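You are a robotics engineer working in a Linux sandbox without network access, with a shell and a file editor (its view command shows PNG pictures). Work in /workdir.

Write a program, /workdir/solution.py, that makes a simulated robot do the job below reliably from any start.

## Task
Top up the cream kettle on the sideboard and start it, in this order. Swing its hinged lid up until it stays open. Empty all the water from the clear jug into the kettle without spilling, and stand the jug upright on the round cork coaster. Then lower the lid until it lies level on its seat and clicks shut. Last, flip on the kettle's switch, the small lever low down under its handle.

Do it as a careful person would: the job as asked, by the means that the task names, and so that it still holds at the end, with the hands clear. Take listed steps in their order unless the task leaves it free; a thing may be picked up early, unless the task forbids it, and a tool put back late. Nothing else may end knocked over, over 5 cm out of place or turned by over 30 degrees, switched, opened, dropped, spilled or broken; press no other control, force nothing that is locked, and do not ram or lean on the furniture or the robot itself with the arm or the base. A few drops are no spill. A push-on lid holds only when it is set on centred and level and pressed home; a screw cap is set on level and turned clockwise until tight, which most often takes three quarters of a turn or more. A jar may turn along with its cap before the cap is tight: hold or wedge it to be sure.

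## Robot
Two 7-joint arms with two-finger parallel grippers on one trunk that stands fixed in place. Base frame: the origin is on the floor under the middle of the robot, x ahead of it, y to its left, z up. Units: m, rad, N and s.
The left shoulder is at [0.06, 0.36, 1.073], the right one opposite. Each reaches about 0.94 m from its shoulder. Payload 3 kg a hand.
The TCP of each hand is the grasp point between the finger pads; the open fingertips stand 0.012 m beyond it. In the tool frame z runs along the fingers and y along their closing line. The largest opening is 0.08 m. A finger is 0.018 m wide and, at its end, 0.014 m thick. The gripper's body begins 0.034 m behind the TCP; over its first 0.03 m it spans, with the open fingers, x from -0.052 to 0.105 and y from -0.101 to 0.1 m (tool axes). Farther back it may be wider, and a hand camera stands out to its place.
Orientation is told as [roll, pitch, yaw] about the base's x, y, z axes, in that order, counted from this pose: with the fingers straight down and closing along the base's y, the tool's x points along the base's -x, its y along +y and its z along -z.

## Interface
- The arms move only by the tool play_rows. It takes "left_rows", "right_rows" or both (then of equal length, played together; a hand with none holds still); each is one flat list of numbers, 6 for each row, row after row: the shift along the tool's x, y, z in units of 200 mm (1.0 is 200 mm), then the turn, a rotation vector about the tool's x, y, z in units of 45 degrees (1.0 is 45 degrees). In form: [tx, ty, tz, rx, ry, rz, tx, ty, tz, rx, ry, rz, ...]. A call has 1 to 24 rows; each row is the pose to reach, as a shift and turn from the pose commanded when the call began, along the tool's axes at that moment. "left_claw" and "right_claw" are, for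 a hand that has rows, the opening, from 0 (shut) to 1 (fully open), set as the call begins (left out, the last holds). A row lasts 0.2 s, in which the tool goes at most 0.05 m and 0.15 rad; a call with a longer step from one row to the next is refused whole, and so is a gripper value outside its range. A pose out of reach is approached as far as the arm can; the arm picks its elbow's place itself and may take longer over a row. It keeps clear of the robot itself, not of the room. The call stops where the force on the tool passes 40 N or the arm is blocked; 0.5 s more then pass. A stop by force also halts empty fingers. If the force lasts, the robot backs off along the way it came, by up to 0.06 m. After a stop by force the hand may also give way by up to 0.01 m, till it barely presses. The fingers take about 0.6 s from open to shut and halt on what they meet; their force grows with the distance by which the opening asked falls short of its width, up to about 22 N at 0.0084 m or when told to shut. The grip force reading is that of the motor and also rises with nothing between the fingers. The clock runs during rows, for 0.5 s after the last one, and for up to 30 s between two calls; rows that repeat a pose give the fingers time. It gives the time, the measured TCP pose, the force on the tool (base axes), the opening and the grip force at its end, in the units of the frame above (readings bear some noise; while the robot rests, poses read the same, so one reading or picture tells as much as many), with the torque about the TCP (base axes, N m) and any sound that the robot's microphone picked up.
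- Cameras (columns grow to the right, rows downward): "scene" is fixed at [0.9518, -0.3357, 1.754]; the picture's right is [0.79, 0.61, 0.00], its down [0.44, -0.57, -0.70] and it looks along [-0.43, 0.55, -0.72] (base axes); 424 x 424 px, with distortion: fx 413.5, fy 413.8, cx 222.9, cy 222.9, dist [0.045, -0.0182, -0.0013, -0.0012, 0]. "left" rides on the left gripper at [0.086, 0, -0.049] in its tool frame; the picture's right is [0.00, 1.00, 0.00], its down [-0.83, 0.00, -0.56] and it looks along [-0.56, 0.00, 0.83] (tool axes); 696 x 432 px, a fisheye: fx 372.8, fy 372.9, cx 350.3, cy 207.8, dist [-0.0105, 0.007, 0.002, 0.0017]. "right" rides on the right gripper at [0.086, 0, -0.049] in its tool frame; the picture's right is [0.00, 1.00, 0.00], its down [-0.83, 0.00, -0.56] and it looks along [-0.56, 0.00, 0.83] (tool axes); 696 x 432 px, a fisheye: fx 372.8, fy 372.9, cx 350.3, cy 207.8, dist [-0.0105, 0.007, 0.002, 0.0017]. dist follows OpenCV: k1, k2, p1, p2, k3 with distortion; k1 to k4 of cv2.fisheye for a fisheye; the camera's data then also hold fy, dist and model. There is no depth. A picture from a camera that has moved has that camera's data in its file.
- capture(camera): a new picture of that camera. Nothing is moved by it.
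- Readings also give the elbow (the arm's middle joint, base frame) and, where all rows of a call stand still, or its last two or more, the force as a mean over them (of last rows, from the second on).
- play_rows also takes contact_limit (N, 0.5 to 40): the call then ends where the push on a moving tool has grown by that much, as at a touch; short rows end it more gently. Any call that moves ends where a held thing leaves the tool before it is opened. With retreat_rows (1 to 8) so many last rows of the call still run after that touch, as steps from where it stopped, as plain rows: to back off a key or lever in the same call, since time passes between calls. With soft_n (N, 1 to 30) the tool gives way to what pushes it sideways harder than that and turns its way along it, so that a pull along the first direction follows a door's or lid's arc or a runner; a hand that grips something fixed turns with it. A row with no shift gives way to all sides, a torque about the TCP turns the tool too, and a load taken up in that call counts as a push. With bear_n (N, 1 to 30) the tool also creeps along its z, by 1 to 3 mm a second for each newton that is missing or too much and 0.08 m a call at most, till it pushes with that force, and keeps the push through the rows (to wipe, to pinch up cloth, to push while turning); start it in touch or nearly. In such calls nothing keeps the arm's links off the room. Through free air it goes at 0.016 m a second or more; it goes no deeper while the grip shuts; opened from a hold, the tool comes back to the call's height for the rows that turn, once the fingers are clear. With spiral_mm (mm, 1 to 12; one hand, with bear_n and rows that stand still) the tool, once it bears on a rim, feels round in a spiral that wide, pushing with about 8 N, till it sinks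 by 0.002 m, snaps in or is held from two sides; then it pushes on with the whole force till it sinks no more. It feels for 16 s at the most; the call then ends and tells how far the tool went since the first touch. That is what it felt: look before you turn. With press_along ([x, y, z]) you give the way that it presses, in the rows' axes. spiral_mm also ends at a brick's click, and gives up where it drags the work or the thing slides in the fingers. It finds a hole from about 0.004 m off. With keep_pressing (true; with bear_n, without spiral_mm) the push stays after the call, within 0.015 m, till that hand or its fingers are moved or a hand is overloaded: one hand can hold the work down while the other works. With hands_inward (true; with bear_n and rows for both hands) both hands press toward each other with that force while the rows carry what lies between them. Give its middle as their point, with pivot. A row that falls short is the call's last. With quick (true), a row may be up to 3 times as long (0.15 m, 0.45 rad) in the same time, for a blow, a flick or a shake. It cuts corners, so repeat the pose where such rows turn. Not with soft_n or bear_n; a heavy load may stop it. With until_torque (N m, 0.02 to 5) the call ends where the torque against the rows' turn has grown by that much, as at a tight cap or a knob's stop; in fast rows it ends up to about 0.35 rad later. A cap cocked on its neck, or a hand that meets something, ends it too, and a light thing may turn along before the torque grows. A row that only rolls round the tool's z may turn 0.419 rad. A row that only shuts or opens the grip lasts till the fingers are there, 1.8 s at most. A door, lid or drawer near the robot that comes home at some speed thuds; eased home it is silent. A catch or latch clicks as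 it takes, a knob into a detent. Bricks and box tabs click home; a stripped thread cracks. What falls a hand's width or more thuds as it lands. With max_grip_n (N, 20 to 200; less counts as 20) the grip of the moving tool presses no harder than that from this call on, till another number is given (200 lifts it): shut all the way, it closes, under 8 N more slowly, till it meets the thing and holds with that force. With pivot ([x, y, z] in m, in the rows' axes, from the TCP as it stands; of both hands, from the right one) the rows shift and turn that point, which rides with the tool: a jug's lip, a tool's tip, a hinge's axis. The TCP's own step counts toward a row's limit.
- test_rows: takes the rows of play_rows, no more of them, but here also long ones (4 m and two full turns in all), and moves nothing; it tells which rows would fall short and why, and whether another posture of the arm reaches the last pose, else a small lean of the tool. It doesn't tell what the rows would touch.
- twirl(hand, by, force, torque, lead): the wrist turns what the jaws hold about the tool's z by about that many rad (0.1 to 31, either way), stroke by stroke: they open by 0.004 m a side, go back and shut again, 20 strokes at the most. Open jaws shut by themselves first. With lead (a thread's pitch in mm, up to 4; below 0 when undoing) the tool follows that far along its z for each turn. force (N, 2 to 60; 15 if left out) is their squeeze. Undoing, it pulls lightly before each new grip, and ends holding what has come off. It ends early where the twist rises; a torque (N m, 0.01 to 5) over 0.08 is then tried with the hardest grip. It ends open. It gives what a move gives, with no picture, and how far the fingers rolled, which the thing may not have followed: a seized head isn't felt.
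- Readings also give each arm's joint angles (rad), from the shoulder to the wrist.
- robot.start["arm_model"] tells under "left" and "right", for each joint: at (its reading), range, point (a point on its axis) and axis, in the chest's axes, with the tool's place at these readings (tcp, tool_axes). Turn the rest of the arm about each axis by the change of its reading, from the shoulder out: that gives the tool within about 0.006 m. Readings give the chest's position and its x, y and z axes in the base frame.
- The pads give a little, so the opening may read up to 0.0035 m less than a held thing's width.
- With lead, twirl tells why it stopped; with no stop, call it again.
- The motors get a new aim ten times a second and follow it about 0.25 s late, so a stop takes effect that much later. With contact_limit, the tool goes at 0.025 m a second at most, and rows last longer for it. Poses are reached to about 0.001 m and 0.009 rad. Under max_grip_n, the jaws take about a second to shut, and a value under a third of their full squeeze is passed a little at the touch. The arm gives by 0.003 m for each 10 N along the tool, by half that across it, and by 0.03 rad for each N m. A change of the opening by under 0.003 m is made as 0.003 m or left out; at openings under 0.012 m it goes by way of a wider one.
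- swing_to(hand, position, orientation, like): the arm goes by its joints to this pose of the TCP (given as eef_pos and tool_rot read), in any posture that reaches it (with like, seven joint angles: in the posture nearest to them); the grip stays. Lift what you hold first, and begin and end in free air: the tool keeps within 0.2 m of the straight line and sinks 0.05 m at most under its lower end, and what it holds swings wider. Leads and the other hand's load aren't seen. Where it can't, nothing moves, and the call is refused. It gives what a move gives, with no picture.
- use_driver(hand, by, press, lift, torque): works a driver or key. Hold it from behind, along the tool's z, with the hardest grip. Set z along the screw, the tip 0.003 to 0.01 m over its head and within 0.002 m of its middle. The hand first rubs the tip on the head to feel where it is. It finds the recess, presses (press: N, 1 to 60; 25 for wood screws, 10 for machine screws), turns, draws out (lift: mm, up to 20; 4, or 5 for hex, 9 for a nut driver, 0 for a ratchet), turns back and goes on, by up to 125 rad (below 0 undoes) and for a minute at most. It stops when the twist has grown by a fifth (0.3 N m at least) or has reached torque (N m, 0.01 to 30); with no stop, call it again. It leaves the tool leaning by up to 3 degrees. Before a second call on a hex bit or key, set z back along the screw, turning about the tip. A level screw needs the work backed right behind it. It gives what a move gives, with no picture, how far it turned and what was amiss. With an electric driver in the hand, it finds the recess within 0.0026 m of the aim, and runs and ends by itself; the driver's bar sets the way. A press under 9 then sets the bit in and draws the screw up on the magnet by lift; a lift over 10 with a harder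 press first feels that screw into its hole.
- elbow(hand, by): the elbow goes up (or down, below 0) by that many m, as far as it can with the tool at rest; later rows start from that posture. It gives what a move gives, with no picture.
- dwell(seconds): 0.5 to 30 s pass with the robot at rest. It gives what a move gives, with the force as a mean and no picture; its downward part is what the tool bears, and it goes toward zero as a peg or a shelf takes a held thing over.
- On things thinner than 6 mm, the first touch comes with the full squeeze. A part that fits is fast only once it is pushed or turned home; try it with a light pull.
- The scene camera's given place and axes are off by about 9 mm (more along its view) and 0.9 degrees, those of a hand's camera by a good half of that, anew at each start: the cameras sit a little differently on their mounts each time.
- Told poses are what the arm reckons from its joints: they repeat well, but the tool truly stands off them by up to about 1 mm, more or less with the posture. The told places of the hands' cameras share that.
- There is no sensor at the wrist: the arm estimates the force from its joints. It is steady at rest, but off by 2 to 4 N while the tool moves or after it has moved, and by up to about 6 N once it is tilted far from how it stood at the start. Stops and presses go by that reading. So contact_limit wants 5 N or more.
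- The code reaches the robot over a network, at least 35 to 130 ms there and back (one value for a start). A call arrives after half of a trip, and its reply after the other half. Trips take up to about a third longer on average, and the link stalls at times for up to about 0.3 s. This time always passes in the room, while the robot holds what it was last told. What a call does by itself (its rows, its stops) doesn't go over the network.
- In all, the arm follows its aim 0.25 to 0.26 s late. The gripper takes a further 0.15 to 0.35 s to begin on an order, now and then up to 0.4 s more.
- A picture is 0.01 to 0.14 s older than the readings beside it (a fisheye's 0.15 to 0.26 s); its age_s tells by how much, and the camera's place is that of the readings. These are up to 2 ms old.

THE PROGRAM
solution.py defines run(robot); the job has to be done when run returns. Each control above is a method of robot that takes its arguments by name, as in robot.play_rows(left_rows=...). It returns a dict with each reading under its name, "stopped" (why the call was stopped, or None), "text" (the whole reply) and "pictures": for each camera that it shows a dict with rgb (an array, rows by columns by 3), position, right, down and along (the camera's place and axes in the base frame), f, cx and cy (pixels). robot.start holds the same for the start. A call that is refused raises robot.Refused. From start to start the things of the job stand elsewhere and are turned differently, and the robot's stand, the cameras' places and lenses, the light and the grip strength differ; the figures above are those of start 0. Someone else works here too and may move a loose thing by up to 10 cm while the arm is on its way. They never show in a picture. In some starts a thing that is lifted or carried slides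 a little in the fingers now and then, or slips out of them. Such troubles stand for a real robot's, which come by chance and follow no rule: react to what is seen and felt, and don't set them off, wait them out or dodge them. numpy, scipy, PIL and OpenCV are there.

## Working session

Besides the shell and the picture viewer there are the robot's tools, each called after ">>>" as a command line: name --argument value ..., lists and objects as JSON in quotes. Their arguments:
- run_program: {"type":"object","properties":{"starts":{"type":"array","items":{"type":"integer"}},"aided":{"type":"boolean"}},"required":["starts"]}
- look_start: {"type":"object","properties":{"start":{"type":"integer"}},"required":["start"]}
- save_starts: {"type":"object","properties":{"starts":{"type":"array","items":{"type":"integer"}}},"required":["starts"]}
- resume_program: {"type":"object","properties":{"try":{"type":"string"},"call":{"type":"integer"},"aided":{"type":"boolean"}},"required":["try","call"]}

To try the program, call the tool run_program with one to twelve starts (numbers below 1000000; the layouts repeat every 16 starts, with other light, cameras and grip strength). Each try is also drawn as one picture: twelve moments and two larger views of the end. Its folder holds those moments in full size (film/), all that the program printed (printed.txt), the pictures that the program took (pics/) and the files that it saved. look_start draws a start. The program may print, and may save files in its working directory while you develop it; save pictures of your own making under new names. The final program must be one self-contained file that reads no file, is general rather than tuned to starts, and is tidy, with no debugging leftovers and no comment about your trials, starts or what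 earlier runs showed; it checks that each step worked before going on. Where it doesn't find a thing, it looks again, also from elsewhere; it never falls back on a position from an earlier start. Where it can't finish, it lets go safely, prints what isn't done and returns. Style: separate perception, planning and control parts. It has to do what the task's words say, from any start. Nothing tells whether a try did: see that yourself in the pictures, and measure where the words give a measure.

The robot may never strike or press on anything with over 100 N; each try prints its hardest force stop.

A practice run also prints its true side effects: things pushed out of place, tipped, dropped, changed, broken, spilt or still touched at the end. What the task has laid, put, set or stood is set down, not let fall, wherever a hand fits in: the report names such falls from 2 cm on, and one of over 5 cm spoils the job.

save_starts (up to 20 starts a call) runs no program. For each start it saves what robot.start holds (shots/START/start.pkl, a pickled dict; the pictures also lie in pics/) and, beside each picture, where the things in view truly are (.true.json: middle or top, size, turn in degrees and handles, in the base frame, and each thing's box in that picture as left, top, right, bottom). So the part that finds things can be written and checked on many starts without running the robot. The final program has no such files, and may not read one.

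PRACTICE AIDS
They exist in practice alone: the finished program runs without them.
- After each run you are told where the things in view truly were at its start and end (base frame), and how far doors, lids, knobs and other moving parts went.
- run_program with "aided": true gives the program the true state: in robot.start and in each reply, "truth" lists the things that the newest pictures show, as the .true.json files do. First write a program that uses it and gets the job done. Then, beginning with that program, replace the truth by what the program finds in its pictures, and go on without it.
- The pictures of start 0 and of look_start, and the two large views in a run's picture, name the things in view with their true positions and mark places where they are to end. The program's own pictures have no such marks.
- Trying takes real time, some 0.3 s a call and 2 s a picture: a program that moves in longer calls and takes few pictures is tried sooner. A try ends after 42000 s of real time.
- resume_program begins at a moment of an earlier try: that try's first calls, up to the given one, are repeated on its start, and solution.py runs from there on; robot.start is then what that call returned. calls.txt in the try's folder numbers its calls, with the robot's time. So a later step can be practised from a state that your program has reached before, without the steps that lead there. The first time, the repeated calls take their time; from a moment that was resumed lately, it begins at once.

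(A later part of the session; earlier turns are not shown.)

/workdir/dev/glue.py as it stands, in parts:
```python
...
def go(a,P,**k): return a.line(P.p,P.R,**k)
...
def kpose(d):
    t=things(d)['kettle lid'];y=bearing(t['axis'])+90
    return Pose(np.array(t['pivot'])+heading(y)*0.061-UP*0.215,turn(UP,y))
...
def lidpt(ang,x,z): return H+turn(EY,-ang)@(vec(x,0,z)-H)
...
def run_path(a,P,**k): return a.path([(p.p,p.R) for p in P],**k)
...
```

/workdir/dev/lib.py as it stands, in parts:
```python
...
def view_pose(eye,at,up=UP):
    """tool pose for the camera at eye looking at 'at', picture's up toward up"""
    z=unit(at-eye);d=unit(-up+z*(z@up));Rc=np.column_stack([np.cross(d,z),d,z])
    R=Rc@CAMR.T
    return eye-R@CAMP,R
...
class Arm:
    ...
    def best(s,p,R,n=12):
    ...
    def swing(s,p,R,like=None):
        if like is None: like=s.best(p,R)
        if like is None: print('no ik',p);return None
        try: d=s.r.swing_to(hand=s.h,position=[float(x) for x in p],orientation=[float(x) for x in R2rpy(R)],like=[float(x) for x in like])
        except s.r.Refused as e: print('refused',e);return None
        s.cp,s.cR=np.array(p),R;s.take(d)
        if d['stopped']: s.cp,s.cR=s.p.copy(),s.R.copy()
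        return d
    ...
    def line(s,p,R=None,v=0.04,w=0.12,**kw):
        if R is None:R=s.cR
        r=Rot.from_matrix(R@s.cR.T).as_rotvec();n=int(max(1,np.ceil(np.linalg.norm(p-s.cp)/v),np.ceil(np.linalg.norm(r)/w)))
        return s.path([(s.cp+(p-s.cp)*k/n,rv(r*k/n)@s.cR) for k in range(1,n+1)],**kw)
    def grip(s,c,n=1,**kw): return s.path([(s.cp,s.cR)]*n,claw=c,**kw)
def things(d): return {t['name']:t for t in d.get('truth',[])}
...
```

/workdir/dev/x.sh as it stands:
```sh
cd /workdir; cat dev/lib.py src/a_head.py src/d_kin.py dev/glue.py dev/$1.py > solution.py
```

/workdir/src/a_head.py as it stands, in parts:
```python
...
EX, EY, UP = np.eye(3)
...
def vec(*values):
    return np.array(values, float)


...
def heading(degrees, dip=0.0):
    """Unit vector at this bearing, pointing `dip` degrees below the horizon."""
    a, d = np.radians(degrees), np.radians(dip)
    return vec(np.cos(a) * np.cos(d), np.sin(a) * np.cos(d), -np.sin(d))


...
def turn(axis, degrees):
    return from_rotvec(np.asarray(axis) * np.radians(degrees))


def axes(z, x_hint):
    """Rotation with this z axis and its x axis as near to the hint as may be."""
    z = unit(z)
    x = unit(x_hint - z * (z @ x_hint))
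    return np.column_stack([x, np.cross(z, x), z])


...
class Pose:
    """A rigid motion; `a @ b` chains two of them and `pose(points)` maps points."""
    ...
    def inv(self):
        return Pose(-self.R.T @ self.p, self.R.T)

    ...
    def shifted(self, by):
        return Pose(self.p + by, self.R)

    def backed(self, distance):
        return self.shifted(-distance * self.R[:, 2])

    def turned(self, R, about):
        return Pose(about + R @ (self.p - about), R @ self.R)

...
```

>>> run_program --starts '[0,1,8]' --aided true

```text
start 0: the program ran to its end; ended at 36 s after 21 calls; force stops 0; side effects: none; picture: runs/016_start0/film.png
truly, at the start (base frame, m): kettle lid middle [0.862, 0.14, 1.035], turned to -0.0 degrees (shut 0.0, open 82.0); water jug middle [0.751, 0.406, 0.925], turned -123.0 degrees; kettle middle [0.881, 0.12, 0.934], turned -45.0 degrees; coaster middle [0.603, 0.469, 0.823], turned 126.0 degrees; kettle switch middle [0.83, 0.035, 0.858], turned to 0.0 degrees (shut 0.0, open 14.0)
truly, at the end (base frame, m): kettle lid middle [0.894, 0.108, 1.091], turned to 75.9 degrees (shut 0.0, open 82.0); water jug middle [0.751, 0.406, 0.925], turned -123.0 degrees; kettle middle [0.882, 0.119, 0.934], turned -43.0 degrees; coaster middle [0.603, 0.469, 0.823], turned 126.0 degrees; kettle switch middle [0.833, 0.032, 0.858], turned to 0.0 degrees (shut 0.0, open 14.0); kettle base plug middle [1.119, 0.221, 1.02], turned -45.0 degrees; kettle base middle [0.859, 0.142, 0.831], turned -45.0 degrees; kettle base cord middle [1.059, 0.211, 0.863]
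truly, parts that move: kettle lid turns from 0 (shut) to 82 (open) degrees: -0 at the start, -0 to 75.9 on the way, 75.9 at the end; kettle switch turns from 0 (shut) to 14 (open) degrees: 0 at the start, 0 to 0 on the way, 0 at the end
   !! {'stopped in row 24 (left hand': ''}
knob top 0.24250799999999995
-1.0 [ 0.408  1.197  0.106  0.327 -0.896  1.133 -3.269]
at t19.6 p 0.844,0.151,1.066 e -0,0,0 F -0,-2,-2 w0.0399 q 0.1,0.6,0.2,1.5,-2.2,0.5,-0.9 | lid -0.0 k [0.881, 0.12, 0.934] -45.0 0 sw 0.0
grip t20.9 p 0.844,0.151,1.066 e -0,-0,1 F -3,-3,-2 w0.0231 q 0.1,0.6,0.2,1.5,-2.2,0.5,-0.9 | lid 0.0 k [0.881, 0.12, 0.934] -45.0 0 sw 0.0
[[-4.1 -6.5 -3.9 -0.2  0.1 -1.4]
 [ 0.1  0.1  3.4  3.6  4.3  5.9]
 [ 0.   0.   0.   0.   0.   0. ]]
   !! {'left hand out of reach, appr': 'row 24 (row 24: the arm is stretched; short by 0.005 m and 0.052 rad)'}
79 t31.5 p 0.905,0.088,1.119 e -4,2,2 F -1,-2,3 w0.0231 q 0.3,1.1,0.4,0.4,-1.1,1.1,-3.2 | lid 75.8 k [0.882, 0.119, 0.934] -43.0 0 sw 0.0
rel t33.9 p 0.905,0.088,1.120 e -4,2,3 F -0,-1,-1 w0.0401 q 0.3,1.1,0.4,0.4,-1.1,1.1,-3.2 | lid 75.9 k [0.882, 0.119, 0.934] -43.0 0 sw 0.0
away t36.2 p 0.849,0.060,1.167 e -5,5,1 F -1,0,-1 w0.0401 q 0.3,0.8,0.3,0.9,-1.1,1.1,-3.0 | lid 75.9 k [0.882, 0.119, 0.934] -43.0 0 sw 0.0

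start 1: the program ran to its end; ended at 35 s after 21 calls; force stops 0; side effects: none; picture: runs/016_start1/film.png
truly, at the start (base frame, m): kettle lid middle [0.862, 0.14, 1.035], turned to -0.0 degrees (shut 0.0, open 82.0); water jug middle [0.655, 0.284, 0.925], turned -152.0 degrees; kettle middle [0.881, 0.12, 0.934], turned -45.0 degrees; coaster middle [0.537, 0.412, 0.823], turned -5.0 degrees; kettle switch middle [0.83, 0.035, 0.858], turned to 0.0 degrees (shut 0.0, open 14.0)
truly, at the end (base frame, m): kettle lid middle [0.893, 0.109, 1.091], turned to 74.7 degrees (shut 0.0, open 82.0); water jug middle [0.655, 0.284, 0.925], turned -152.0 degrees; kettle middle [0.882, 0.119, 0.934], turned -44.0 degrees; coaster middle [0.537, 0.412, 0.823], turned -5.0 degrees; kettle switch middle [0.833, 0.033, 0.858], turned to 0.0 degrees (shut 0.0, open 14.0); kettle base plug middle [1.119, 0.221, 1.02], turned -45.0 degrees; kettle base middle [0.859, 0.142, 0.831], turned -45.0 degrees; kettle base cord middle [1.059, 0.211, 0.863]
truly, parts that move: kettle lid turns from 0 (shut) to 82 (open) degrees: -0 at the start, -0 to 74.7 on the way, 74.7 at the end; kettle switch turns from 0 (shut) to 14 (open) degrees: 0 at the start, 0 to 0 on the way, 0 at the end
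   !! {'stopped in row 23 (left hand': ''}
knob top 0.24250799999999995
-1.0 [ 0.408  1.197  0.106  0.327 -0.896  1.133 -3.269]
at t19.6 p 0.845,0.151,1.065 e 0,-0,0 F -0,0,-0 w0.04 q 0.1,0.6,0.2,1.5,-2.2,0.5,-0.9 | lid -0.0 k [0.881, 0.12, 0.934] -45.0 0 sw 0.0
grip t20.9 p 0.845,0.150,1.066 e 0,-1,0 F -3,0,0 w0.0232 q 0.1,0.6,0.2,1.5,-2.2,0.5,-0.9 | lid -0.0 k [0.881, 0.12, 0.934] -45.0 0 sw 0.0
[[-3.4 -6.5 -4.4 -4.3 -3.8 -4.1]
 [ 0.1  0.2  3.2  3.9  4.9  6.9]
 [ 0.   0.   0.   0.   0.   0. ]]
   !! {'left hand out of reach, appr': 'row 24 (row 24: the arm is stretched; short by 0.005 m and 0.052 rad)'}
79 t31.0 p 0.905,0.088,1.119 e -4,2,1 F -1,-3,0 w0.023 q 0.3,1.2,0.3,0.4,-1.1,1.1,-3.2 | lid 74.7 k [0.882, 0.119, 0.934] -44.0 0 sw 0.0
rel t32.2 p 0.906,0.090,1.118 e -3,3,0 F 0,-0,1 w0.04 q 0.3,1.1,0.3,0.4,-1.1,1.1,-3.2 | lid 74.7 k [0.882, 0.119, 0.934] -44.0 0 sw 0.0
away t34.5 p 0.849,0.059,1.167 e -5,4,0 F 1,0,-1 w0.04 q 0.3,0.8,0.4,0.9,-1.2,1.1,-3.0 | lid 74.7 k [0.882, 0.119, 0.934] -44.0 0 sw 0.0

start 8: the program ran to its end; ended at 34 s after 21 calls; force stops 0; side effects: none; picture: runs/016_start8/film.png
truly, at the start (base frame, m): kettle lid middle [0.862, 0.211, 1.035], turned to -0.0 degrees (shut 0.0, open 82.0); water jug middle [0.636, 0.407, 0.925], turned 3.0 degrees; kettle middle [0.881, 0.191, 0.934], turned -45.0 degrees; coaster middle [0.46, 0.52, 0.823], turned -115.0 degrees; kettle switch middle [0.83, 0.105, 0.858], turned to 0.0 degrees (shut 0.0, open 14.0)
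truly, at the end (base frame, m): kettle lid middle [0.898, 0.175, 1.092], turned to 82.0 degrees (shut 0.0, open 82.0); water jug middle [0.636, 0.407, 0.925], turned 3.0 degrees; kettle middle [0.882, 0.19, 0.934], turned -44.0 degrees; coaster middle [0.46, 0.52, 0.823], turned -115.0 degrees; kettle switch middle [0.832, 0.104, 0.858], turned to 0.0 degrees (shut 0.0, open 14.0); kettle base plug middle [1.119, 0.292, 1.02], turned -45.0 degrees; kettle base middle [0.859, 0.213, 0.831], turned -45.0 degrees; kettle base cord middle [1.059, 0.282, 0.863]
truly, parts that move: kettle lid turns from 0 (shut) to 82 (open) degrees: -0 at the start, -0 to 82 on the way, 82 at the end; kettle switch turns from 0 (shut) to 14 (open) degrees: 0 at the start, 0 to 0 on the way, 0 at the end
   !! {'stopped in row 24 (left hand': ''}
knob top 0.2431080000000001
0.32 [ 0.12   0.911  0.441  0.872 -1.232  1.011 -3.087]
at t19.1 p 0.844,0.221,1.065 e -0,0,-0 F -2,1,-2 w0.04 q -0.1,0.6,0.4,1.6,-2.4,0.5,-0.8 | lid -0.0 k [0.881, 0.191, 0.934] -45.0 0 sw 0.0
grip t20.3 p 0.844,0.221,1.065 e -0,-1,-0 F -3,-1,-2 w0.0228 q -0.1,0.6,0.4,1.6,-2.4,0.5,-0.8 | lid -0.0 k [0.881, 0.191, 0.934] -45.0 0 sw 0.0
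[[-4.2 -8.7 -5.  -3.4 -4.1 -4. ]
 [ 0.1  0.2  3.5  4.1  4.8  6.5]
 [ 0.   0.   0.   0.   0.   0. ]]
79 t30.1 p 0.908,0.156,1.119 e -1,-1,2 F -3,1,1 w0.0228 q 0.1,0.9,0.4,0.9,-1.2,1.0,-3.1 | lid 78.5 k [0.882, 0.19, 0.934] -44.0 0 sw 0.0
rel t31.7 p 0.908,0.155,1.119 e -1,-1,2 F -1,2,-2 w0.0398 q 0.1,0.9,0.4,0.9,-1.2,1.0,-3.1 | lid 79.9 k [0.882, 0.19, 0.934] -44.0 0 sw 0.0
away t34.0 p 0.853,0.126,1.166 e -1,0,-0 F 0,2,-2 w0.0398 q 0.1,0.7,0.4,1.1,-1.2,1.0,-3.0 | lid 82.0 k [0.882, 0.19, 0.934] -44.0 0 sw 0.0
```

```bash
cd /workdir; cat > dev/e7.py <<'EOF'
KN=vec(0.0135,0,0.238)
def kgrip(K,ang,psi,dl,depth,up,sg=1):
    g=Pose(KN+UP*up,axes(heading(180+psi,dl),UP*sg)).backed(depth)
    return K@g.turned(turn(EY,-ang),H)
def kgrip2(K,ang,psi,dl,depth,up):
    R=axes(heading(180+psi,dl),UP)
    g=Pose(KN+R[:,0]*up,R).backed(depth)
    return K@g.turned(turn(EY,-ang),H)
def run(robot):
    a=Arm(robot);K=kpose(robot.start)
    for psi,d0,d1,depth,up in ((10,38,-18,0.006,0.006),(20,36,-14,0.007,0.006),(50,14,-4,0.006,0.006)):
        K=kpose(a.d)
        g=lambda t,dl:kgrip2(K,t,psi,dl,depth,up)
        f=lambda t:g(t,np.interp(t,[6,65],[d0,d1]))
        hi=f(0).backed(0.04).shifted(UP*0.12)
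        m,q,q1=best([hi,f(0).backed(0.04)]+[f(t) for t in range(5,66,6)],a.q);print(psi,round(m,2),q1)
        a.swing(hi.p,hi.R,q);now=things(a.d)['kettle lid']['now']
        go(a,f(now).shifted(UP*0.04),claw=0.5);go(a,f(now),v=0.01)
        a.grip(0)
        run_path(a,[f(t) for t in np.linspace(3,65,24)]);o=[]
        for dl in np.arange(d1,d1-13,-2):
            go(a,g(65,dl));T=things(a.d);o.append((dl,T['kettle lid']['now'],T['kettle']['tilt'],*(K.inv(T['kettle lid']['pivot'])-H)*1e3,a.w*1e3,*(K.R.T@a.F)))
        print(np.array(o).T.round(1))
        run_path(a,[f(t) for t in np.linspace(65,4,24)]);a.grip(0.5);go(a,hi)
EOF
bash dev/x.sh e7
```

```text
(no output)
```

>>> run_program --starts '[6]' --aided true

```text
start 6: the program crashed; ended at 21 s after 13 calls; force stops 0; side effects: kettle was pushed out of place; kettle lid is still touched; picture: runs/017_start6/film.png
truly, at the start (base frame, m): kettle lid middle [0.827, 0.175, 1.035], turned to -0.0 degrees (shut 0.0, open 82.0); water jug middle [0.631, 0.565, 0.925], turned 128.0 degrees; kettle middle [0.846, 0.155, 0.934], turned -45.0 degrees; coaster middle [0.494, 0.37, 0.823], turned 144.0 degrees; kettle switch middle [0.795, 0.07, 0.858], turned to 0.0 degrees (shut 0.0, open 14.0)
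truly, at the end (base frame, m): kettle lid middle [0.869, 0.133, 1.083], turned to 0.2 degrees (shut 0.0, open 82.0); water jug middle [0.631, 0.565, 0.925], turned 128.0 degrees; kettle middle [0.872, 0.122, 0.979], turned -50.0 degrees; coaster middle [0.494, 0.37, 0.823], turned 144.0 degrees; kettle switch middle [0.803, 0.05, 0.903], turned to -0.0 degrees (shut 0.0, open 14.0); kettle base plug middle [1.084, 0.257, 1.02], turned -45.0 degrees; kettle base middle [0.824, 0.177, 0.831], turned -45.0 degrees; kettle base cord middle [1.023, 0.246, 0.863]
truly, parts that move: kettle lid turns from 0 (shut) to 82 (open) degrees: -0 at the start, -0 to 0.2 on the way, 0.2 at the end; kettle switch turns from 0 (shut) to 14 (open) degrees: 0 at the start, 0 to 0 on the way, -0 at the end
10 0.41 [-0.524  0.953  1.161  1.351 -0.96   0.613 -3.236]
[[-18.  -20.  -22.  -24.  -26.  -28.  -30. ]
 [  0.2   0.2   0.2   0.2   0.2   0.2   0.2]
 [ 11.   10.    9.    9.    9.   10.   10. ]
 [-58.  -58.7 -58.7 -58.7 -58.7 -59.4 -59.4]
 [  4.2   4.9   4.9   4.9   4.9   5.7   5.7]
 [ 38.   39.   39.   39.   39.   39.   38. ]
 [ 22.3  22.3  22.1  22.1  22.1  22.1  22.1]
 [ -2.1  -2.4  -2.5  -2.8  -3.   -3.3  -2.8]
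 [ -0.5  -0.4  -0.4  -0.3  -0.6   0.1   0.1]
 [-11.8 -12.  -12.2 -11.7 -12.2 -12.4 -12.1]]
Traceback (most recent call last):
  File "solution.py", line 402, in run
    run_path(a,[f(t) for t in np.linspace(65,4,24)]);a.grip(0.5);go(a,hi)
    ~~~~~~~~^^^^^^^^^^^^^^^^^^^^^^^^^^^^^^^^^^^^^^^^
  File "solution.py", line 374, in run_path
    def run_path(a,P,**k): return a.path([(p.p,p.R) for p in P],**k)
                                  ~~~~~~^^^^^^^^^^^^^^^^^^^^^^^^^^^^
  File "solution.py", line 121, in path
    d=s.take(s.r.play_rows(**a));s.cp,s.cR=part[-1]
             ~~~~~~~~~~~~~^^^^^
Refused: row 1 steps farther than a row can; nothing moved
```

```bash
cd /workdir; sed -i '/^def run(robot)/,$d' dev/e7.py; cat dev/e7.py >> dev/glue.py; cat > dev/e7.py <<'EOF'
def run(robot):
    a=Arm(robot);K=kpose(robot.start)
    g=lambda dl:kgrip2(K,0,0,dl,0.002,0.002)
    hi=g(36).backed(0.04).shifted(UP*0.12)
    m,q,q1=best([hi,g(36),g(15)],a.q);print(round(m,2),q1)
    a.swing(hi.p,hi.R,q)
    go(a,g(36).shifted(UP*0.04),claw=0.5);go(a,g(36),v=0.01)
    a.grip(0);o=[]
    def rec(dl):
        T=things(a.d);o.append((dl,T['kettle lid']['now'],T['kettle']['tilt'],*(K.inv(T['kettle lid']['pivot'])-H)[::2]*1e3,a.w*1e3,*(K.R.T@a.F)[::2],(K.R.T@a.T)[1]*10))
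    rec(36);T0=a.T.copy()
    for dl in np.arange(32,8,-1.5):
        go(a,g(dl));rec(dl)
        if np.linalg.norm(a.T-T0)>0.45: break
    print(np.array(o).T.round(1));o=[]
    robot.capture(camera='right');robot.capture(camera='scene')
    G=g(dl);c=G(vec(-0.05,0,-0.045));print('edge',K.inv(c))
    for t in np.arange(1,9,1):
        go(a,G.turned(turn(K.R[:,1],t),c));rec(t)
        if o[-1][1]>2: break
    print(np.array(o).T.round(1))
    a.grip(0.5);go(a,hi)
EOF
bash dev/x.sh e7
```

```text
(no output)
```

>>> run_program --starts '[6]' --aided true

```text
start 6: the program ran to its end; ended at 21 s after 19 calls; force stops 0; side effects: none; picture: runs/018_start6/film.png
truly, at the start (base frame, m): kettle lid middle [0.827, 0.175, 1.035], turned to -0.0 degrees (shut 0.0, open 82.0); water jug middle [0.631, 0.565, 0.925], turned 128.0 degrees; kettle middle [0.846, 0.155, 0.934], turned -45.0 degrees; coaster middle [0.494, 0.37, 0.823], turned 144.0 degrees; kettle switch middle [0.795, 0.07, 0.858], turned to 0.0 degrees (shut 0.0, open 14.0)
truly, at the end (base frame, m): kettle lid middle [0.826, 0.177, 1.038], turned to 2.9 degrees (shut 0.0, open 82.0); water jug middle [0.631, 0.565, 0.925], turned 128.0 degrees; kettle middle [0.845, 0.157, 0.934], turned -45.0 degrees; coaster middle [0.494, 0.37, 0.823], turned 144.0 degrees; kettle switch middle [0.794, 0.071, 0.858], turned to 0.0 degrees (shut 0.0, open 14.0); kettle base plug middle [1.084, 0.257, 1.02], turned -45.0 degrees; kettle base middle [0.824, 0.177, 0.831], turned -45.0 degrees; kettle base cord middle [1.023, 0.246, 0.863]
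truly, parts that move: kettle lid turns from 0 (shut) to 82 (open) degrees: -0 at the start, -0 to 4.6 on the way, 2.9 at the end; kettle switch turns from 0 (shut) to 14 (open) degrees: 0 at the start, 0 to 0 on the way, 0 at the end
0.35 [ 0.929  0.702 -0.981  1.757  2.238  1.017  1.119]
[[ 36.   32.   30.5  29.   27.5  26.   24.5  23.   21.5  20.   18.5]
 [ -0.    0.    0.    0.1   0.1   0.    0.1   0.2   2.5   2.9   3.8]
 [  0.    0.    0.    0.    0.    0.    0.    0.    0.    0.    0. ]
 [  0.    0.    0.    0.    0.    0.    0.    0.    0.7   0.7   0.7]
 [ -0.   -0.   -0.   -0.   -0.   -0.   -0.   -0.   -0.   -0.   -0. ]
 [ 22.8  22.8  22.8  22.8  22.8  22.8  22.8  22.8  22.8  22.8  22.8]
 [ -1.   -1.6  -1.6  -0.6   0.3  -0.4  -0.9  -4.   -2.5  -1.3  -3.2]
 [  2.5   1.9   1.9   1.3   1.4   0.7   0.    0.2   4.8   7.4   9.3]
 [ -3.3  -2.5  -3.   -1.8  -2.1  -2.7  -1.5  -6.1  -3.1  -5.1 -11. ]]
edge [0.073 0.    0.207]
[[  1. ]
 [  4.6]
 [  0. ]
 [  2.1]
 [ -0. ]
 [ 22.8]
 [ -3.7]
 [  9.1]
 [-12.8]]
```

```bash
cd /workdir; cat >> dev/glue.py <<'EOF'
def pry(a,K):
    g=lambda dl:kgrip2(K,0,0,dl,0.002,0.002)
    go(a,g(32).shifted(UP*0.04),claw=0.5);go(a,g(32),v=0.01)
    a.grip(0);T0=a.T.copy();F0=a.F.copy();go(a,g(24),w=0.04)
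    G=g(24);c=K(vec(0.064,0,0.215))
    run_path(a,[G.turned(turn(K.R[:,1],t),c) for t in np.arange(0.5,6.1,0.5)])
    T=things(a.d);print('pried',T['kettle lid']['now'],((K.inv(T['kettle lid']['pivot'])-H)*1e3).round(1),K.R.T@(a.F-F0),K.R.T@(a.T-T0))
    a.grip(0.5);go(a,g(32).shifted(UP*0.04))
EOF
cat > dev/e7.py <<'EOF'
def run(robot):
    a=Arm(robot);K=kpose(robot.start)
    for psi,d0,d1,depth,up in ((10,36,-18,0.006,0.006),(20,34,-14,0.007,0.006),(50,14,-4,0.006,0.006)):
        K=kpose(a.d)
        g=lambda t,dl:kgrip2(K,t,psi,dl,depth,up)
        f=lambda t:g(t,np.interp(t,[6,65],[d0,d1]))
        hi=f(0).backed(0.04).shifted(UP*0.12)
        m,q,q1=best([hi,f(0).backed(0.04)]+[f(t) for t in range(5,66,6)],a.q);print(psi,round(m,2),q1)
        a.swing(hi.p,hi.R,q)
        if psi==10: pry(a,K);K=kpose(a.d)
        now=things(a.d)['kettle lid']['now']
        go(a,f(now).shifted(UP*0.04),claw=0.5);go(a,f(now),v=0.01)
        a.grip(0)
        run_path(a,[f(t) for t in np.linspace(3,65,24)]);o=[]
        for dl in np.arange(d1,d1-13,-2):
            go(a,g(65,dl));T=things(a.d);o.append((dl,T['kettle lid']['now'],*(K.inv(T['kettle lid']['pivot'])-H)[:2]*1e3,a.w*1e3,*(K.R.T@a.F)))
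        print(np.array(o).T.round(1));go(a,f(65))
        run_path(a,[f(t) for t in np.linspace(65,4,24)]);a.grip(0.5);go(a,hi)
EOF
bash dev/x.sh e7
```

```text
(no output)
```

>>> run_program --starts '[6]' --aided true

```text
start 6: the program ran to its end; ended at 95 s after 55 calls; force stops 0; side effects: none; picture: runs/019_start6/film.png
truly, at the start (base frame, m): kettle lid middle [0.827, 0.175, 1.035], turned to -0.0 degrees (shut 0.0, open 82.0); water jug middle [0.631, 0.565, 0.925], turned 128.0 degrees; kettle middle [0.846, 0.155, 0.934], turned -45.0 degrees; coaster middle [0.494, 0.37, 0.823], turned 144.0 degrees; kettle switch middle [0.795, 0.07, 0.858], turned to 0.0 degrees (shut 0.0, open 14.0)
truly, at the end (base frame, m): kettle lid middle [0.827, 0.178, 1.038], turned to 2.9 degrees (shut 0.0, open 82.0); water jug middle [0.631, 0.565, 0.925], turned 128.0 degrees; kettle middle [0.847, 0.158, 0.934], turned -44.0 degrees; coaster middle [0.494, 0.37, 0.823], turned 144.0 degrees; kettle switch middle [0.797, 0.072, 0.858], turned to 0.0 degrees (shut 0.0, open 14.0); kettle base plug middle [1.084, 0.257, 1.02], turned -45.0 degrees; kettle base middle [0.824, 0.177, 0.831], turned -45.0 degrees; kettle base cord middle [1.023, 0.246, 0.863]
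truly, parts that move: kettle lid turns from 0 (shut) to 82 (open) degrees: -0 at the start, -0 to 64.7 on the way, 2.9 at the end; kettle switch turns from 0 (shut) to 14 (open) degrees: 0 at the start, 0 to 0 on the way, 0 at the end
10 0.41 [-0.524  0.953  1.161  1.351 -0.96   0.613 -3.236]
pried 4.7 [ 3.5 -0.7 -0. ] [-2.475 -2.192  1.7  ] [ 0.269 -0.382 -0.06 ]
[[-18.  -20.  -22.  -24.  -26.  -28.  -30. ]
 [ 64.3  64.1  64.3  63.3  61.6  59.3  57.8]
 [ -0.7  -0.7  -0.7  -0.7  -2.1  -7.1  -9.2]
 [ -0.7  -0.7  -0.7  -0.7  -0.7  -1.4  -0.6]
 [ 23.   23.   23.   23.   23.   23.   23. ]
 [ -0.2  -1.2  -2.5   0.6   0.5   0.1   0.7]
 [  0.6   1.8   1.1   1.3   1.3  -0.1   0.7]
 [  4.4   5.9   4.9   4.4   5.    2.5   0.5]]
20 0.66 [-0.534  0.985  1.249  1.356 -1.341  0.758 -2.988]
[[-14.  -16.  -18.  -20.  -22.  -24.  -26. ]
 [ 64.7  64.   61.7  58.9  56.9  54.   52.1]
 [ -0.7  -1.4  -3.5  -6.4  -9.2 -12.  -14.8]
 [ -0.7  -1.4  -0.6  -0.6  -0.5  -0.5   1. ]
 [ 22.8  22.8  22.8  22.8  22.8  22.8  22.8]
 [  0.8   2.6   3.    2.2   2.7   1.8  -0.1]
 [  0.6   0.4   0.8   1.6   1.5   1.9   3.1]
 [  4.6   5.8   4.7   4.9   3.1   3.2   2.1]]
50 0.35 [-0.355  0.925  1.159  1.335 -1.84   1.119 -2.648]
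[[ -4.   -6.   -8.  -10.  -12.  -14.  -16. ]
 [ 64.3  64.1  64.2  63.8  62.8  61.2  59.2]
 [  0.7  -0.7  -0.7  -0.7  -2.1  -4.2  -5. ]
 [ -0.7  -0.7  -0.7  -0.7  -0.7  -0.    0.7]
 [ 23.   23.   23.   23.   23.   23.   23. ]
 [  1.   -0.2  -1.9  -0.9  -0.1  -0.1   1.2]
 [ -1.7  -0.1   0.3  -0.8  -0.8  -0.2   2.2]
 [ -1.9  -0.8  -2.2   0.6  -2.2  -2.5  -3.6]]
```

```bash
cd /workdir; cat dev/lib.py src/a_head.py src/d_kin.py dev/glue.py > dev/base.py; cat > dev/t4.py <<'EOF'
from base import *
S=vec(0.06,0.36,1.073)
def reach(P):
    w=P.p-0.207*P.R[:,2];d=w-S;ax=d@P.R[:,2];r=np.sqrt(d@d-ax*ax)
    return np.hypot(ax,r-0.088)
for k in ((0.8595,0.142),(0.8595,0.213),(0.824,0.1775)):
  K=Pose((*k,0.82),turn(UP,135))
  for psi,dl,depth,up in ((0,-26,.006,.006),(5,-24,.006,.006),(10,-22,.006,.006),(10,-25,.006,.008),(10,-22,.008,.006),(13,-21,.008,.006),(50,-9,.006,.006),(50,-11,.006,.008),(60,-8,.007,.006)):
    print(k,psi,dl,depth,up,[max(t for t in np.arange(50,90,.5) if reach(kgrip2(K,t,psi,dl,depth,up))<L) for L in (0.7145,0.718)])
EOF
cd dev; python3 t4.py
```

```text
(0.8595, 0.142) 0 -26 0.006 0.006 [np.float64(75.5), np.float64(76.5)]
(0.8595, 0.142) 5 -24 0.006 0.006 [np.float64(76.0), np.float64(77.0)]
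(0.8595, 0.142) 10 -22 0.006 0.006 [np.float64(76.5), np.float64(77.5)]
(0.8595, 0.142) 10 -25 0.006 0.008 [np.float64(78.0), np.float64(79.0)]
(0.8595, 0.142) 10 -22 0.008 0.006 [np.float64(76.5), np.float64(77.5)]
(0.8595, 0.142) 13 -21 0.008 0.006 [np.float64(77.0), np.float64(78.0)]
(0.8595, 0.142) 50 -9 0.006 0.006 [np.float64(79.0), np.float64(80.0)]
(0.8595, 0.142) 50 -11 0.006 0.008 [np.float64(80.0), np.float64(81.5)]
(0.8595, 0.142) 60 -8 0.007 0.006 [np.float64(80.0), np.float64(81.5)]
(0.8595, 0.213) 0 -26 0.006 0.006 [np.float64(79.0), np.float64(80.0)]
(0.8595, 0.213) 5 -24 0.006 0.006 [np.float64(80.0), np.float64(81.0)]
(0.8595, 0.213) 10 -22 0.006 0.006 [np.float64(81.0), np.float64(82.0)]
(0.8595, 0.213) 10 -25 0.006 0.008 [np.float64(82.5), np.float64(83.5)]
(0.8595, 0.213) 10 -22 0.008 0.006 [np.float64(81.0), np.float64(82.0)]
(0.8595, 0.213) 13 -21 0.008 0.006 [np.float64(81.5), np.float64(82.5)]
(0.8595, 0.213) 50 -9 0.006 0.006 [np.float64(88.0), np.float64(89.0)]
(0.8595, 0.213) 50 -11 0.006 0.008 [np.float64(89.0), np.float64(89.5)]
(0.8595, 0.213) 60 -8 0.007 0.006 [np.float64(89.5), np.float64(89.5)]
(0.824, 0.1775) 0 -26 0.006 0.006 [np.float64(86.5), np.float64(87.5)]
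(0.824, 0.1775) 5 -24 0.006 0.006 [np.float64(87.0), np.float64(88.0)]
(0.824, 0.1775) 10 -22 0.006 0.006 [np.float64(87.5), np.float64(88.5)]
(0.824, 0.1775) 10 -25 0.006 0.008 [np.float64(89.5), np.float64(89.5)]
(0.824, 0.1775) 10 -22 0.008 0.006 [np.float64(87.5), np.float64(88.5)]
(0.824, 0.1775) 13 -21 0.008 0.006 [np.float64(88.0), np.float64(89.0)]
(0.824, 0.1775) 50 -9 0.006 0.006 [np.float64(89.5), np.float64(89.5)]
(0.824, 0.1775) 50 -11 0.006 0.008 [np.float64(89.5), np.float64(89.5)]
(0.824, 0.1775) 60 -8 0.007 0.006 [np.float64(89.5), np.float64(89.5)]
```

```bash
cd /workdir; cat >> dev/glue.py <<'EOF'
def swingfor(a,P,tag=''):
    m,q,q1=best(P,a.q);print(tag,'slack',round(m,2),q.round(1),q1.round(1));a.swing(P[0].p,P[0].R,q)
def pry(a,K):
    g=lambda t,dip:kgrip2(K,t,0,dip-t,0.002,0.002)
    hi=g(0,30).backed(0.06).shifted(UP*0.1)
    swingfor(a,[hi,g(0,30),g(5,17)],'pry')
    go(a,g(0,30).shifted(UP*0.04),claw=0.5);go(a,g(0,30),v=0.01)
    a.grip(0);T0=a.T.copy();F0=a.F.copy();go(a,g(0,24),w=0.04)
    run_path(a,[g(t*4.5,24-6.5*t) for t in np.linspace(0,1,12)])
    T=things(a.d);print('pried',T['kettle lid']['now'],((K.inv(T['kettle lid']['pivot'])-H)*1e3).round(1),(K.R.T@(a.F-F0)).round(1),K.R.T@(a.T-T0))
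    a.grip(0.5);go(a,g(0,30).shifted(UP*0.05));go(a,hi)
def openlid(a,K,top=79):
    f=lambda t:kgrip2(K,t,52,np.interp(t,[3,top],[26,-9]),0.006,0.007)
    hi=f(3).backed(0.04).shifted(UP*0.1)
    swingfor(a,[hi]+[f(t) for t in np.linspace(3,top,12)],'open')
    go(a,f(2.8).shifted(UP*0.04),claw=0.5);go(a,f(2.8),v=0.01)
    a.grip(0)
    run_path(a,[f(t) for t in np.linspace(4,top,24)]);ks(a,'top')
    a.grip(0.5);go(a,Pose(a.cp,a.cR).backed(0.08),v=0.01);a.line(a.cp+K.R[:,0]*0.1);ks(a,'away')
def edgepose(K,ang,w,sg,dip=45,e=0.012,side=-1):
    # the lid's lower front corner lies on the lower finger, e from its tip
    z=heading(180,dip);u=heading(180,dip-90)
    return K@Pose(lidpt(ang,0.043,0.212)+u*w/2+z*(e-0.012),axes(z,EY*sg))
def shutlid(a,K,robot):
    def seq(sg):
        s=edgepose(K,74.5,0.032,sg,e=0.002)
        return [s.backed(0.08),s]+[edgepose(K,t,0.032,sg,e=np.interp(t,[55,74.5],[0.012,0.002])) for t in np.arange(72,51,-2.)],[edgepose(K,t,0.072,sg,e=np.interp(t,[8,16],[0.002,0.012])) for t in np.linspace(40,8,17)]
    sg=max((1,-1),key=lambda s:best(sum(seq(s),[]),a.q)[0]);P,Q=seq(sg)
    swingfor(a,[P[0].backed(0.04)]+P+Q,f'shut{sg}')
    go(a,P[0],claw=0.4);robot.capture(camera='left');go(a,P[1],v=0.01);ks(a,'straddle');robot.capture(camera='left')
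    run_path(a,P[2:]);ks(a,'half');a.grip(0.9);ks(a,'wide');run_path(a,Q);ks(a,'low')
    go(a,Q[-1].backed(0.06).shifted(K.R[:,0]*0.02),v=0.005);ks(a,'out')
def press(a,K):
    R=axes(heading(208,55),UP);tip=vec(-0.009,0,0.012)
    f=lambda z:K@Pose(vec(0.0155,0,0.243+z)-R@tip,R)
    hi=f(0.1).shifted(K.R[:,0]*0.05)
    a.line(a.cp+UP*0.08)
    swingfor(a,[hi,f(0.02),f(-0.01)],'press')
    go(a,f(0.02),claw=0);F0=a.F.copy();go(a,f(0.006),v=0.005)
    for z in (-0.001,-0.003,-0.006):
        r=go(a,f(z),v=0.001);print(z,(a.F-F0).round(1),things(r)['kettle lid']['now'])
        if r.get('heard'): break
    go(a,hi);ks(a,'pressed')
def switch(a,K,robot):
    R=axes(heading(255,40),UP);tip=vec(-0.009,0,0.012)
    f=lambda z:K@Pose(heading(120)*0.114+UP*(0.042+z)-R@tip,R)
    hi=f(0.3).shifted(K.R[:,1]*0.08+K.R[:,0]*0.08)
    mid=f(0.03).backed(0.06)
    swingfor(a,[hi,mid,f(0.02),f(-0.015)],'switch')
    go(a,mid,claw=0);robot.capture(camera='left');go(a,f(0.015),v=0.01);F0=a.F.copy();o=[]
    for z in np.arange(0.002,-0.0181,-0.002):
        r=go(a,f(z),v=0.002);o.append((z*1e3,(a.F-F0)[2],things(r)['kettle switch']['now'],bool(r.get('heard'))))
        if o[-1][1]>18: break
    print(np.array(o).T.round(1))
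    go(a,f(0.015));go(a,mid);robot.capture(camera='left');go(a,hi);ks(a,'switched')
EOF
cat > dev/e7.py <<'EOF'
def ks(a,tag):
    T=things(a.d);print(tag,a.F,a.w,'lid',T['kettle lid']['now'],T['kettle']['centre'][:2],T['kettle']['yaw'],T['kettle']['tilt'],'sw',T['kettle switch']['now'])
def run(robot):
    a=Arm(robot);K=kpose(robot.start)
    pry(a,K);openlid(a,kpose(a.d));shutlid(a,kpose(a.d),robot);press(a,kpose(a.d));switch(a,kpose(a.d),robot)
EOF
bash dev/x.sh e7
```

```text
(no output)
```

>>> run_program --starts '[6,10]' --aided true

```text
start 6: the program ran to its end; ended at 94 s after 53 calls; force stops 0; side effects: none; picture: runs/020_start6/film.png
truly, at the start (base frame, m): kettle lid middle [0.827, 0.175, 1.035], turned to -0.0 degrees (shut 0.0, open 82.0); water jug middle [0.631, 0.565, 0.925], turned 128.0 degrees; kettle middle [0.846, 0.155, 0.934], turned -45.0 degrees; coaster middle [0.494, 0.37, 0.823], turned 144.0 degrees; kettle switch middle [0.795, 0.07, 0.858], turned to 0.0 degrees (shut 0.0, open 14.0)
truly, at the end (base frame, m): kettle lid middle [0.862, 0.141, 1.092], turned to 81.9 degrees (shut 0.0, open 82.0); water jug middle [0.631, 0.565, 0.925], turned 128.0 degrees; kettle middle [0.846, 0.156, 0.934], turned -45.0 degrees; coaster middle [0.494, 0.37, 0.823], turned 144.0 degrees; kettle switch middle [0.795, 0.072, 0.849], turned to 14.0 degrees (shut 0.0, open 14.0); kettle base middle [0.824, 0.177, 0.831], turned -45.0 degrees
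truly, parts that move: kettle lid turns from 0 (shut) to 82 (open) degrees: -0 at the start, -0 to 81.9 on the way, 81.9 at the end; kettle switch turns from 0 (shut) to 14 (open) degrees: 0 at the start, 0 to 14 on the way, 14 at the end; right sideboard door turns from 0 (shut) to 108 (open) degrees: 0 at the start, 0 to 0 on the way, 0 at the end
pry slack 0.45 [0.  0.2 0.1 1.8 1.2 0.6 1.6] [-0.1  0.5  0.3  1.7  1.8  0.5  0.9]
pried 4.9 [ 0.  0. -0.] [3.5 0.6 0.9] [-0.    -0.057  0.04 ]
open slack 0.61 [ 0.1  0.2  0.1  1.8 -1.3  0.4 -1.7] [ 0.2  0.7  0.2  1.2 -1.2  0.9 -2.9]
top [ 0.2 -1.1  4.1] 0.0205 lid 75.9 [0.846, 0.156] -45.0 0 sw 0.0
away [ 2.6 -0.5  0.1] 0.0405 lid 76.0 [0.846, 0.156] -45.0 0 sw 0.0
shut1 slack 0.8 [0.  0.3 0.1 1.5 0.6 0.8 0.6] [-0.   0.4  0.2  1.7  0.8  0.5  0.4]
straddle [ 0.  -0.3  2.6] 0.0324 lid 76.0 [0.846, 0.156] -45.0 0 sw 0.0
half [ 2.1 -1.8  2. ] 0.0324 lid 76.0 [0.846, 0.156] -45.0 0 sw 0.0
wide [ 2.  -1.8  2.1] 0.0725 lid 76.0 [0.846, 0.156] -45.0 0 sw 0.0
low [ 0.7 -0.7  2.4] 0.0725 lid 81.9 [0.846, 0.156] -45.0 0 sw 0.0
out [ 0.8 -1.7 -0.2] 0.0725 lid 81.9 [0.846, 0.156] -45.0 0 sw 0.0
press slack 0.38 [-0.1  0.2  0.3  1.7 -0.   0.6 -3.3] [-0.   0.5  0.3  1.7 -0.1  0.4 -3.2]
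-0.001 [0.8 0.2 2.6] 81.9
-0.003 [ 0.9 -0.8  2.4] 81.9
-0.006 [ 1.4 -0.6  2.5] 81.9
pressed [ 0.6 -1.7  0.9] 0.0 lid 81.9 [0.846, 0.156] -45.0 0 sw 0.0
switch slack 0.83 [ 0.3  0.2  0.4  1.7 -1.   1.  -1.5] [ 0.3  0.9  0.2  1.4 -1.4  0.8 -1.2]
   !! {'heard': 'click'}
[[  2.    0.   -2.   -4.   -6.   -8.  -10.  -12.  -14.  -16.  -18. ]
 [ -0.7  -0.2   1.8   3.8   0.3  -0.2   0.7   3.5   5.4   8.2  11.7]
 [  0.    0.    0.4   0.8  14.   14.   14.   14.   14.   14.   14. ]
 [  0.    0.    0.    0.    1.    0.    0.    0.    0.    0.    0. ]]
switched [ 0.1 -0.6 -1. ] 0.0 lid 81.9 [0.846, 0.156] -45.0 0 sw 14.0

start 10: the program ran to its end; ended at 90 s after 53 calls; force stops 0; side effects: none; picture: runs/020_start10/film.png
truly, at the start (base frame, m): kettle lid middle [0.862, 0.14, 1.035], turned to -0.0 degrees (shut 0.0, open 82.0); water jug middle [0.752, 0.42, 0.925], turned -90.0 degrees; kettle middle [0.881, 0.12, 0.934], turned -45.0 degrees; coaster middle [0.525, 0.497, 0.823], turned -137.0 degrees; kettle switch middle [0.83, 0.035, 0.858], turned to 0.0 degrees (shut 0.0, open 14.0)
truly, at the end (base frame, m): kettle lid middle [0.898, 0.105, 1.092], turned to 81.9 degrees (shut 0.0, open 82.0); water jug middle [0.752, 0.42, 0.925], turned -90.0 degrees; kettle middle [0.882, 0.119, 0.934], turned -44.0 degrees; coaster middle [0.525, 0.497, 0.823], turned -137.0 degrees; kettle switch middle [0.833, 0.034, 0.849], turned to 14.0 degrees (shut 0.0, open 14.0); kettle base middle [0.859, 0.142, 0.831], turned -45.0 degrees
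truly, parts that move: kettle lid turns from 0 (shut) to 82 (open) degrees: -0 at the start, -0 to 81.9 on the way, 81.9 at the end; kettle switch turns from 0 (shut) to 14 (open) degrees: 0 at the start, 0 to 14 on the way, 14 at the end; right sideboard door turns from 0 (shut) to 108 (open) degrees: 0 at the start, 0 to 0 on the way, 0 at the end
pry slack 0.37 [0.2 0.3 0.  1.6 1.2 0.6 1.7] [0.  0.6 0.3 1.5 1.8 0.5 1. ]
pried 5.3 [ 0.7  0.7 -0. ] [-0.   0.1  2.7] [ 0.17 -0.41  0.3 ]
open slack 0.17 [ 1.   0.5 -0.9  1.7 -0.5  0.2 -2.2] [ 0.6  1.  -0.5  0.7 -0.4  0.8 -3.2]
top [-0.5 -0.3  4.4] 0.0228 lid 78.0 [0.882, 0.119] -44.0 0 sw 0.0
away [-0.9  0.3  0.6] 0.0398 lid 81.9 [0.882, 0.119] -44.0 0 sw 0.0
shut-1 slack 0.47 [ 0.6  0.5 -0.6  1.3  0.9  0.9 -2.6] [ 0.6  0.6 -0.5  1.4  1.1  0.7 -2.8]
straddle [-1.2 -0.1  2. ] 0.0318 lid 81.9 [0.882, 0.119] -44.0 0 sw 0.0
half [-1.1 -0.8  0.6] 0.0318 lid 81.9 [0.882, 0.119] -44.0 0 sw 0.0
wide [-1.  -0.8  0.6] 0.0718 lid 81.9 [0.882, 0.119] -44.0 0 sw 0.0
low [-1.2 -1.1  1.2] 0.0718 lid 81.9 [0.882, 0.119] -44.0 0 sw 0.0
out [-0.3 -0.9  0. ] 0.0718 lid 81.9 [0.882, 0.119] -44.0 0 sw 0.0
press slack 0.35 [ 0.4  0.4 -0.2  1.5  0.2  0.7 -3.3] [ 0.4  0.6 -0.2  1.4  0.2  0.5 -3.3]
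-0.001 [1.  0.  0.4] 81.9
-0.003 [ 0.9 -0.1  0.2] 81.9
-0.006 [ 0.5 -0.7 -0.5] 81.9
pressed [0.  0.1 1.2] 0.0 lid 81.9 [0.882, 0.119] -44.0 0 sw 0.0
switch slack 0.53 [ 0.7  0.4 -0.1  1.5 -0.9  1.1 -1.6] [ 0.6  1.1 -0.1  1.1 -1.   0.8 -1.4]
refused it found no way there; nothing moved
   !! {'heard': 'click'}
[[  2.    0.   -2.   -4.   -6.   -8.  -10.  -12.  -14.  -16.  -18. ]
 [  1.    0.6   2.4   3.9  -0.3  -0.1   2.6   4.8   7.7  11.8  13.3]
 [  0.    0.    0.3   0.6  14.   14.   14.   14.   14.   14.   14. ]
 [  0.    0.    0.    0.    1.    0.    0.    0.    0.    0.    0. ]]
   !! {'left hand out of reach, appr': 'row 7 (row 7: the arm would meet the other arm; short by 0.028 m and 0.0 rad)'}
switched [-1.8  0.   3.4] 0.0 lid 81.9 [0.882, 0.119] -44.0 0 sw 14.0
```

```bash
cd /workdir; cat >> dev/glue.py <<'EOF'
def openlid(a,K,top=78,psi=8,depth=0.006,up=0.009,d1=-26):
    f=lambda t:kgrip2(K,t,psi,np.interp(t,[3,top],[26,d1]),depth,up)
    go(a,f(2.8).shifted(UP*0.04),claw=0.5);go(a,f(2.8),v=0.01)
    a.grip(0)
    run_path(a,[f(t) for t in np.linspace(4,top,24)]);ks(a,'top')
    a.grip(0.5);go(a,Pose(a.cp+a.cR[:,0]*0.008,a.cR));go(a,Pose(a.cp,a.cR).backed(0.06),v=0.01);a.line(a.cp+K.R[:,0]*0.1);ks(a,'away')
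def edgepose(K,ang,rho,w,sg,dip=50):
    z=heading(180,dip);u=heading(180,dip-90)
    return K@Pose(lidpt(ang,rho-0.061,0.212)+u*w/2-z*0.012,axes(z,EY*sg))
def shutlid(a,K,robot):
    def seq(sg):
        s=edgepose(K,77,0.075,0.033,sg)
        return [s.backed(0.06),s]+[edgepose(K,t,np.interp(t,[50,60,77],[0.09,0.082,0.075]),0.033,sg) for t in np.linspace(75,50,12)],[edgepose(K,t,np.interp(t,[7,14],[0.101,0.092]),0.072,sg,np.interp(t,[14,37],[45,50])) for t in np.linspace(37,7,16)]
    sg=max((1,-1),key=lambda s:best(sum(seq(s),[]),a.q)[0]);P,Q=seq(sg)
    swingfor(a,[P[0].backed(0.06)]+P+Q,f'shut{sg}')
    go(a,P[0],claw=0.033/0.08);robot.capture(camera='left');go(a,P[1],v=0.01);robot.capture(camera='left')
    run_path(a,P[2:]);ks(a,'half');a.grip(0.9);ks(a,'wide');run_path(a,Q);ks(a,'low')
    go(a,Q[-1].backed(0.06).shifted(K.R[:,0]*0.02),v=0.005);ks(a,'out')
def ks(a,tag):
    T=things(a.d);print(tag,a.F,a.w,'lid',T['kettle lid']['now'],T['kettle']['centre'][:2],T['kettle']['yaw'],T['kettle']['tilt'])
def park(robot,K):
    r=Arm(robot,'right');p,R=view_pose(K(vec(-0.22,0.36,0.42)),K(vec(0.1,0,0.2)));r.swing(p,R);return r
EOF
cat > dev/e7.py <<'EOF'
def run(robot):
    a=Arm(robot);K=kpose(robot.start);park(robot,K)
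    pry(a,K)
    for e in ((0,0,0),(0.0015,0,-0.001),(-0.0015,0.001,0.001)):
        openlid(a,kpose(a.d)@Pose(e));robot.capture(camera='right');p,R,q=a.cp,a.cR,a.q
        if things(a.d)['kettle lid']['now']>30: shutlid(a,kpose(a.d),robot);a.line(a.cp+UP*0.08)
        a.swing(p,R,q)
    press(a,kpose(a.d))
EOF
bash dev/x.sh e7
```

```text
(no output)
```

>>> run_program --starts '[10]' --aided true

```text
start 10: the program ran to its end; ended at 80 s after 48 calls; force stops 0; side effects: none; picture: runs/021_start10/film.png
truly, at the start (base frame, m): kettle lid middle [0.862, 0.14, 1.035], turned to -0.0 degrees (shut 0.0, open 82.0); water jug middle [0.752, 0.42, 0.925], turned -90.0 degrees; kettle middle [0.881, 0.12, 0.934], turned -45.0 degrees; coaster middle [0.525, 0.497, 0.823], turned -137.0 degrees; kettle switch middle [0.83, 0.035, 0.858], turned to 0.0 degrees (shut 0.0, open 14.0)
truly, at the end (base frame, m): kettle lid middle [0.861, 0.14, 1.038], turned to 2.9 degrees (shut 0.0, open 82.0); water jug middle [0.752, 0.42, 0.925], turned -90.0 degrees; kettle middle [0.88, 0.12, 0.934], turned -45.0 degrees; coaster middle [0.525, 0.497, 0.823], turned -137.0 degrees; kettle switch middle [0.829, 0.034, 0.858], turned to 0.0 degrees (shut 0.0, open 14.0); kettle base plug middle [1.119, 0.222, 1.02], turned -45.0 degrees; kettle base middle [0.859, 0.142, 0.831], turned -45.0 degrees; kettle base cord middle [1.059, 0.211, 0.863]
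truly, parts that move: kettle lid turns from 0 (shut) to 82 (open) degrees: -0 at the start, -0 to 55.6 on the way, 2.9 at the end; kettle switch turns from 0 (shut) to 14 (open) degrees: 0 at the start, 0 to 0 on the way, 0 at the end
pry slack 0.37 [0.2 0.3 0.  1.6 1.2 0.6 1.7] [0.  0.6 0.3 1.5 1.8 0.5 1. ]
pried 5.0 [ 0.  0. -0.] [-1.6  0.1  4.6] [-0.148 -0.672  0.09 ]
   !! {'left hand out of reach, appr': 'row 18 (row 18: joint 7 at its end (1 is at the shoulder); short by 0.003 m and 0.017 rad)'}
top [0.2 1.7 1. ] 0.0204 lid 54.6 [0.882, 0.12] -45.0 0
   !! {'left hand out of reach, appr': 'row 1 (row 1: joint 7 at its end (1 is at the shoulder); short by 0.007 m and 0.0 rad)'}
away [-1.9 -1.2  1.5] 0.0404 lid 2.9 [0.882, 0.12] -45.0 0
   !! {'left hand out of reach, appr': 'row 18 (row 18: joint 7 at its end (1 is at the shoulder); short by 0.004 m and 0.017 rad)'}
top [-4.   2.6  3.1] 0.0224 lid 55.6 [0.882, 0.12] -45.0 0
   !! {'left hand out of reach, appr': 'row 1 (row 1: joint 7 at its end (1 is at the shoulder); short by 0.007 m and 0.0 rad)'}
away [-1.  -1.4  1.9] 0.0402 lid 2.9 [0.882, 0.12] -45.0 0
   !! {'left hand out of reach, appr': 'row 18 (row 18: joint 7 at its end (1 is at the shoulder); short by 0.005 m and 0.017 rad)'}
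top [-2.5 -0.3 -4.7] 0.0198 lid 53.5 [0.881, 0.119] -45.0 0
   !! {'left hand out of reach, appr': 'row 1 (row 1: joint 7 at its end (1 is at the shoulder); short by 0.009 m and 0.017 rad)'}
away [-0.5 -0.3  1.7] 0.0398 lid 2.9 [0.881, 0.119] -45.0 0
press slack 0.35 [ 0.3  0.4 -0.1  1.5  0.1  0.7 -3.3] [ 0.3  0.6 -0.1  1.4  0.1  0.5 -3.3]
-0.001 [0.  0.  4.5] 2.4
-0.003 [-0.3  0.1  5.7] 2.2
-0.006 [-0.1  0.4  9.3] 1.9
pressed [0.1 0.1 1.8] 0.0 lid 2.9 [0.88, 0.12] -45.0 0
```

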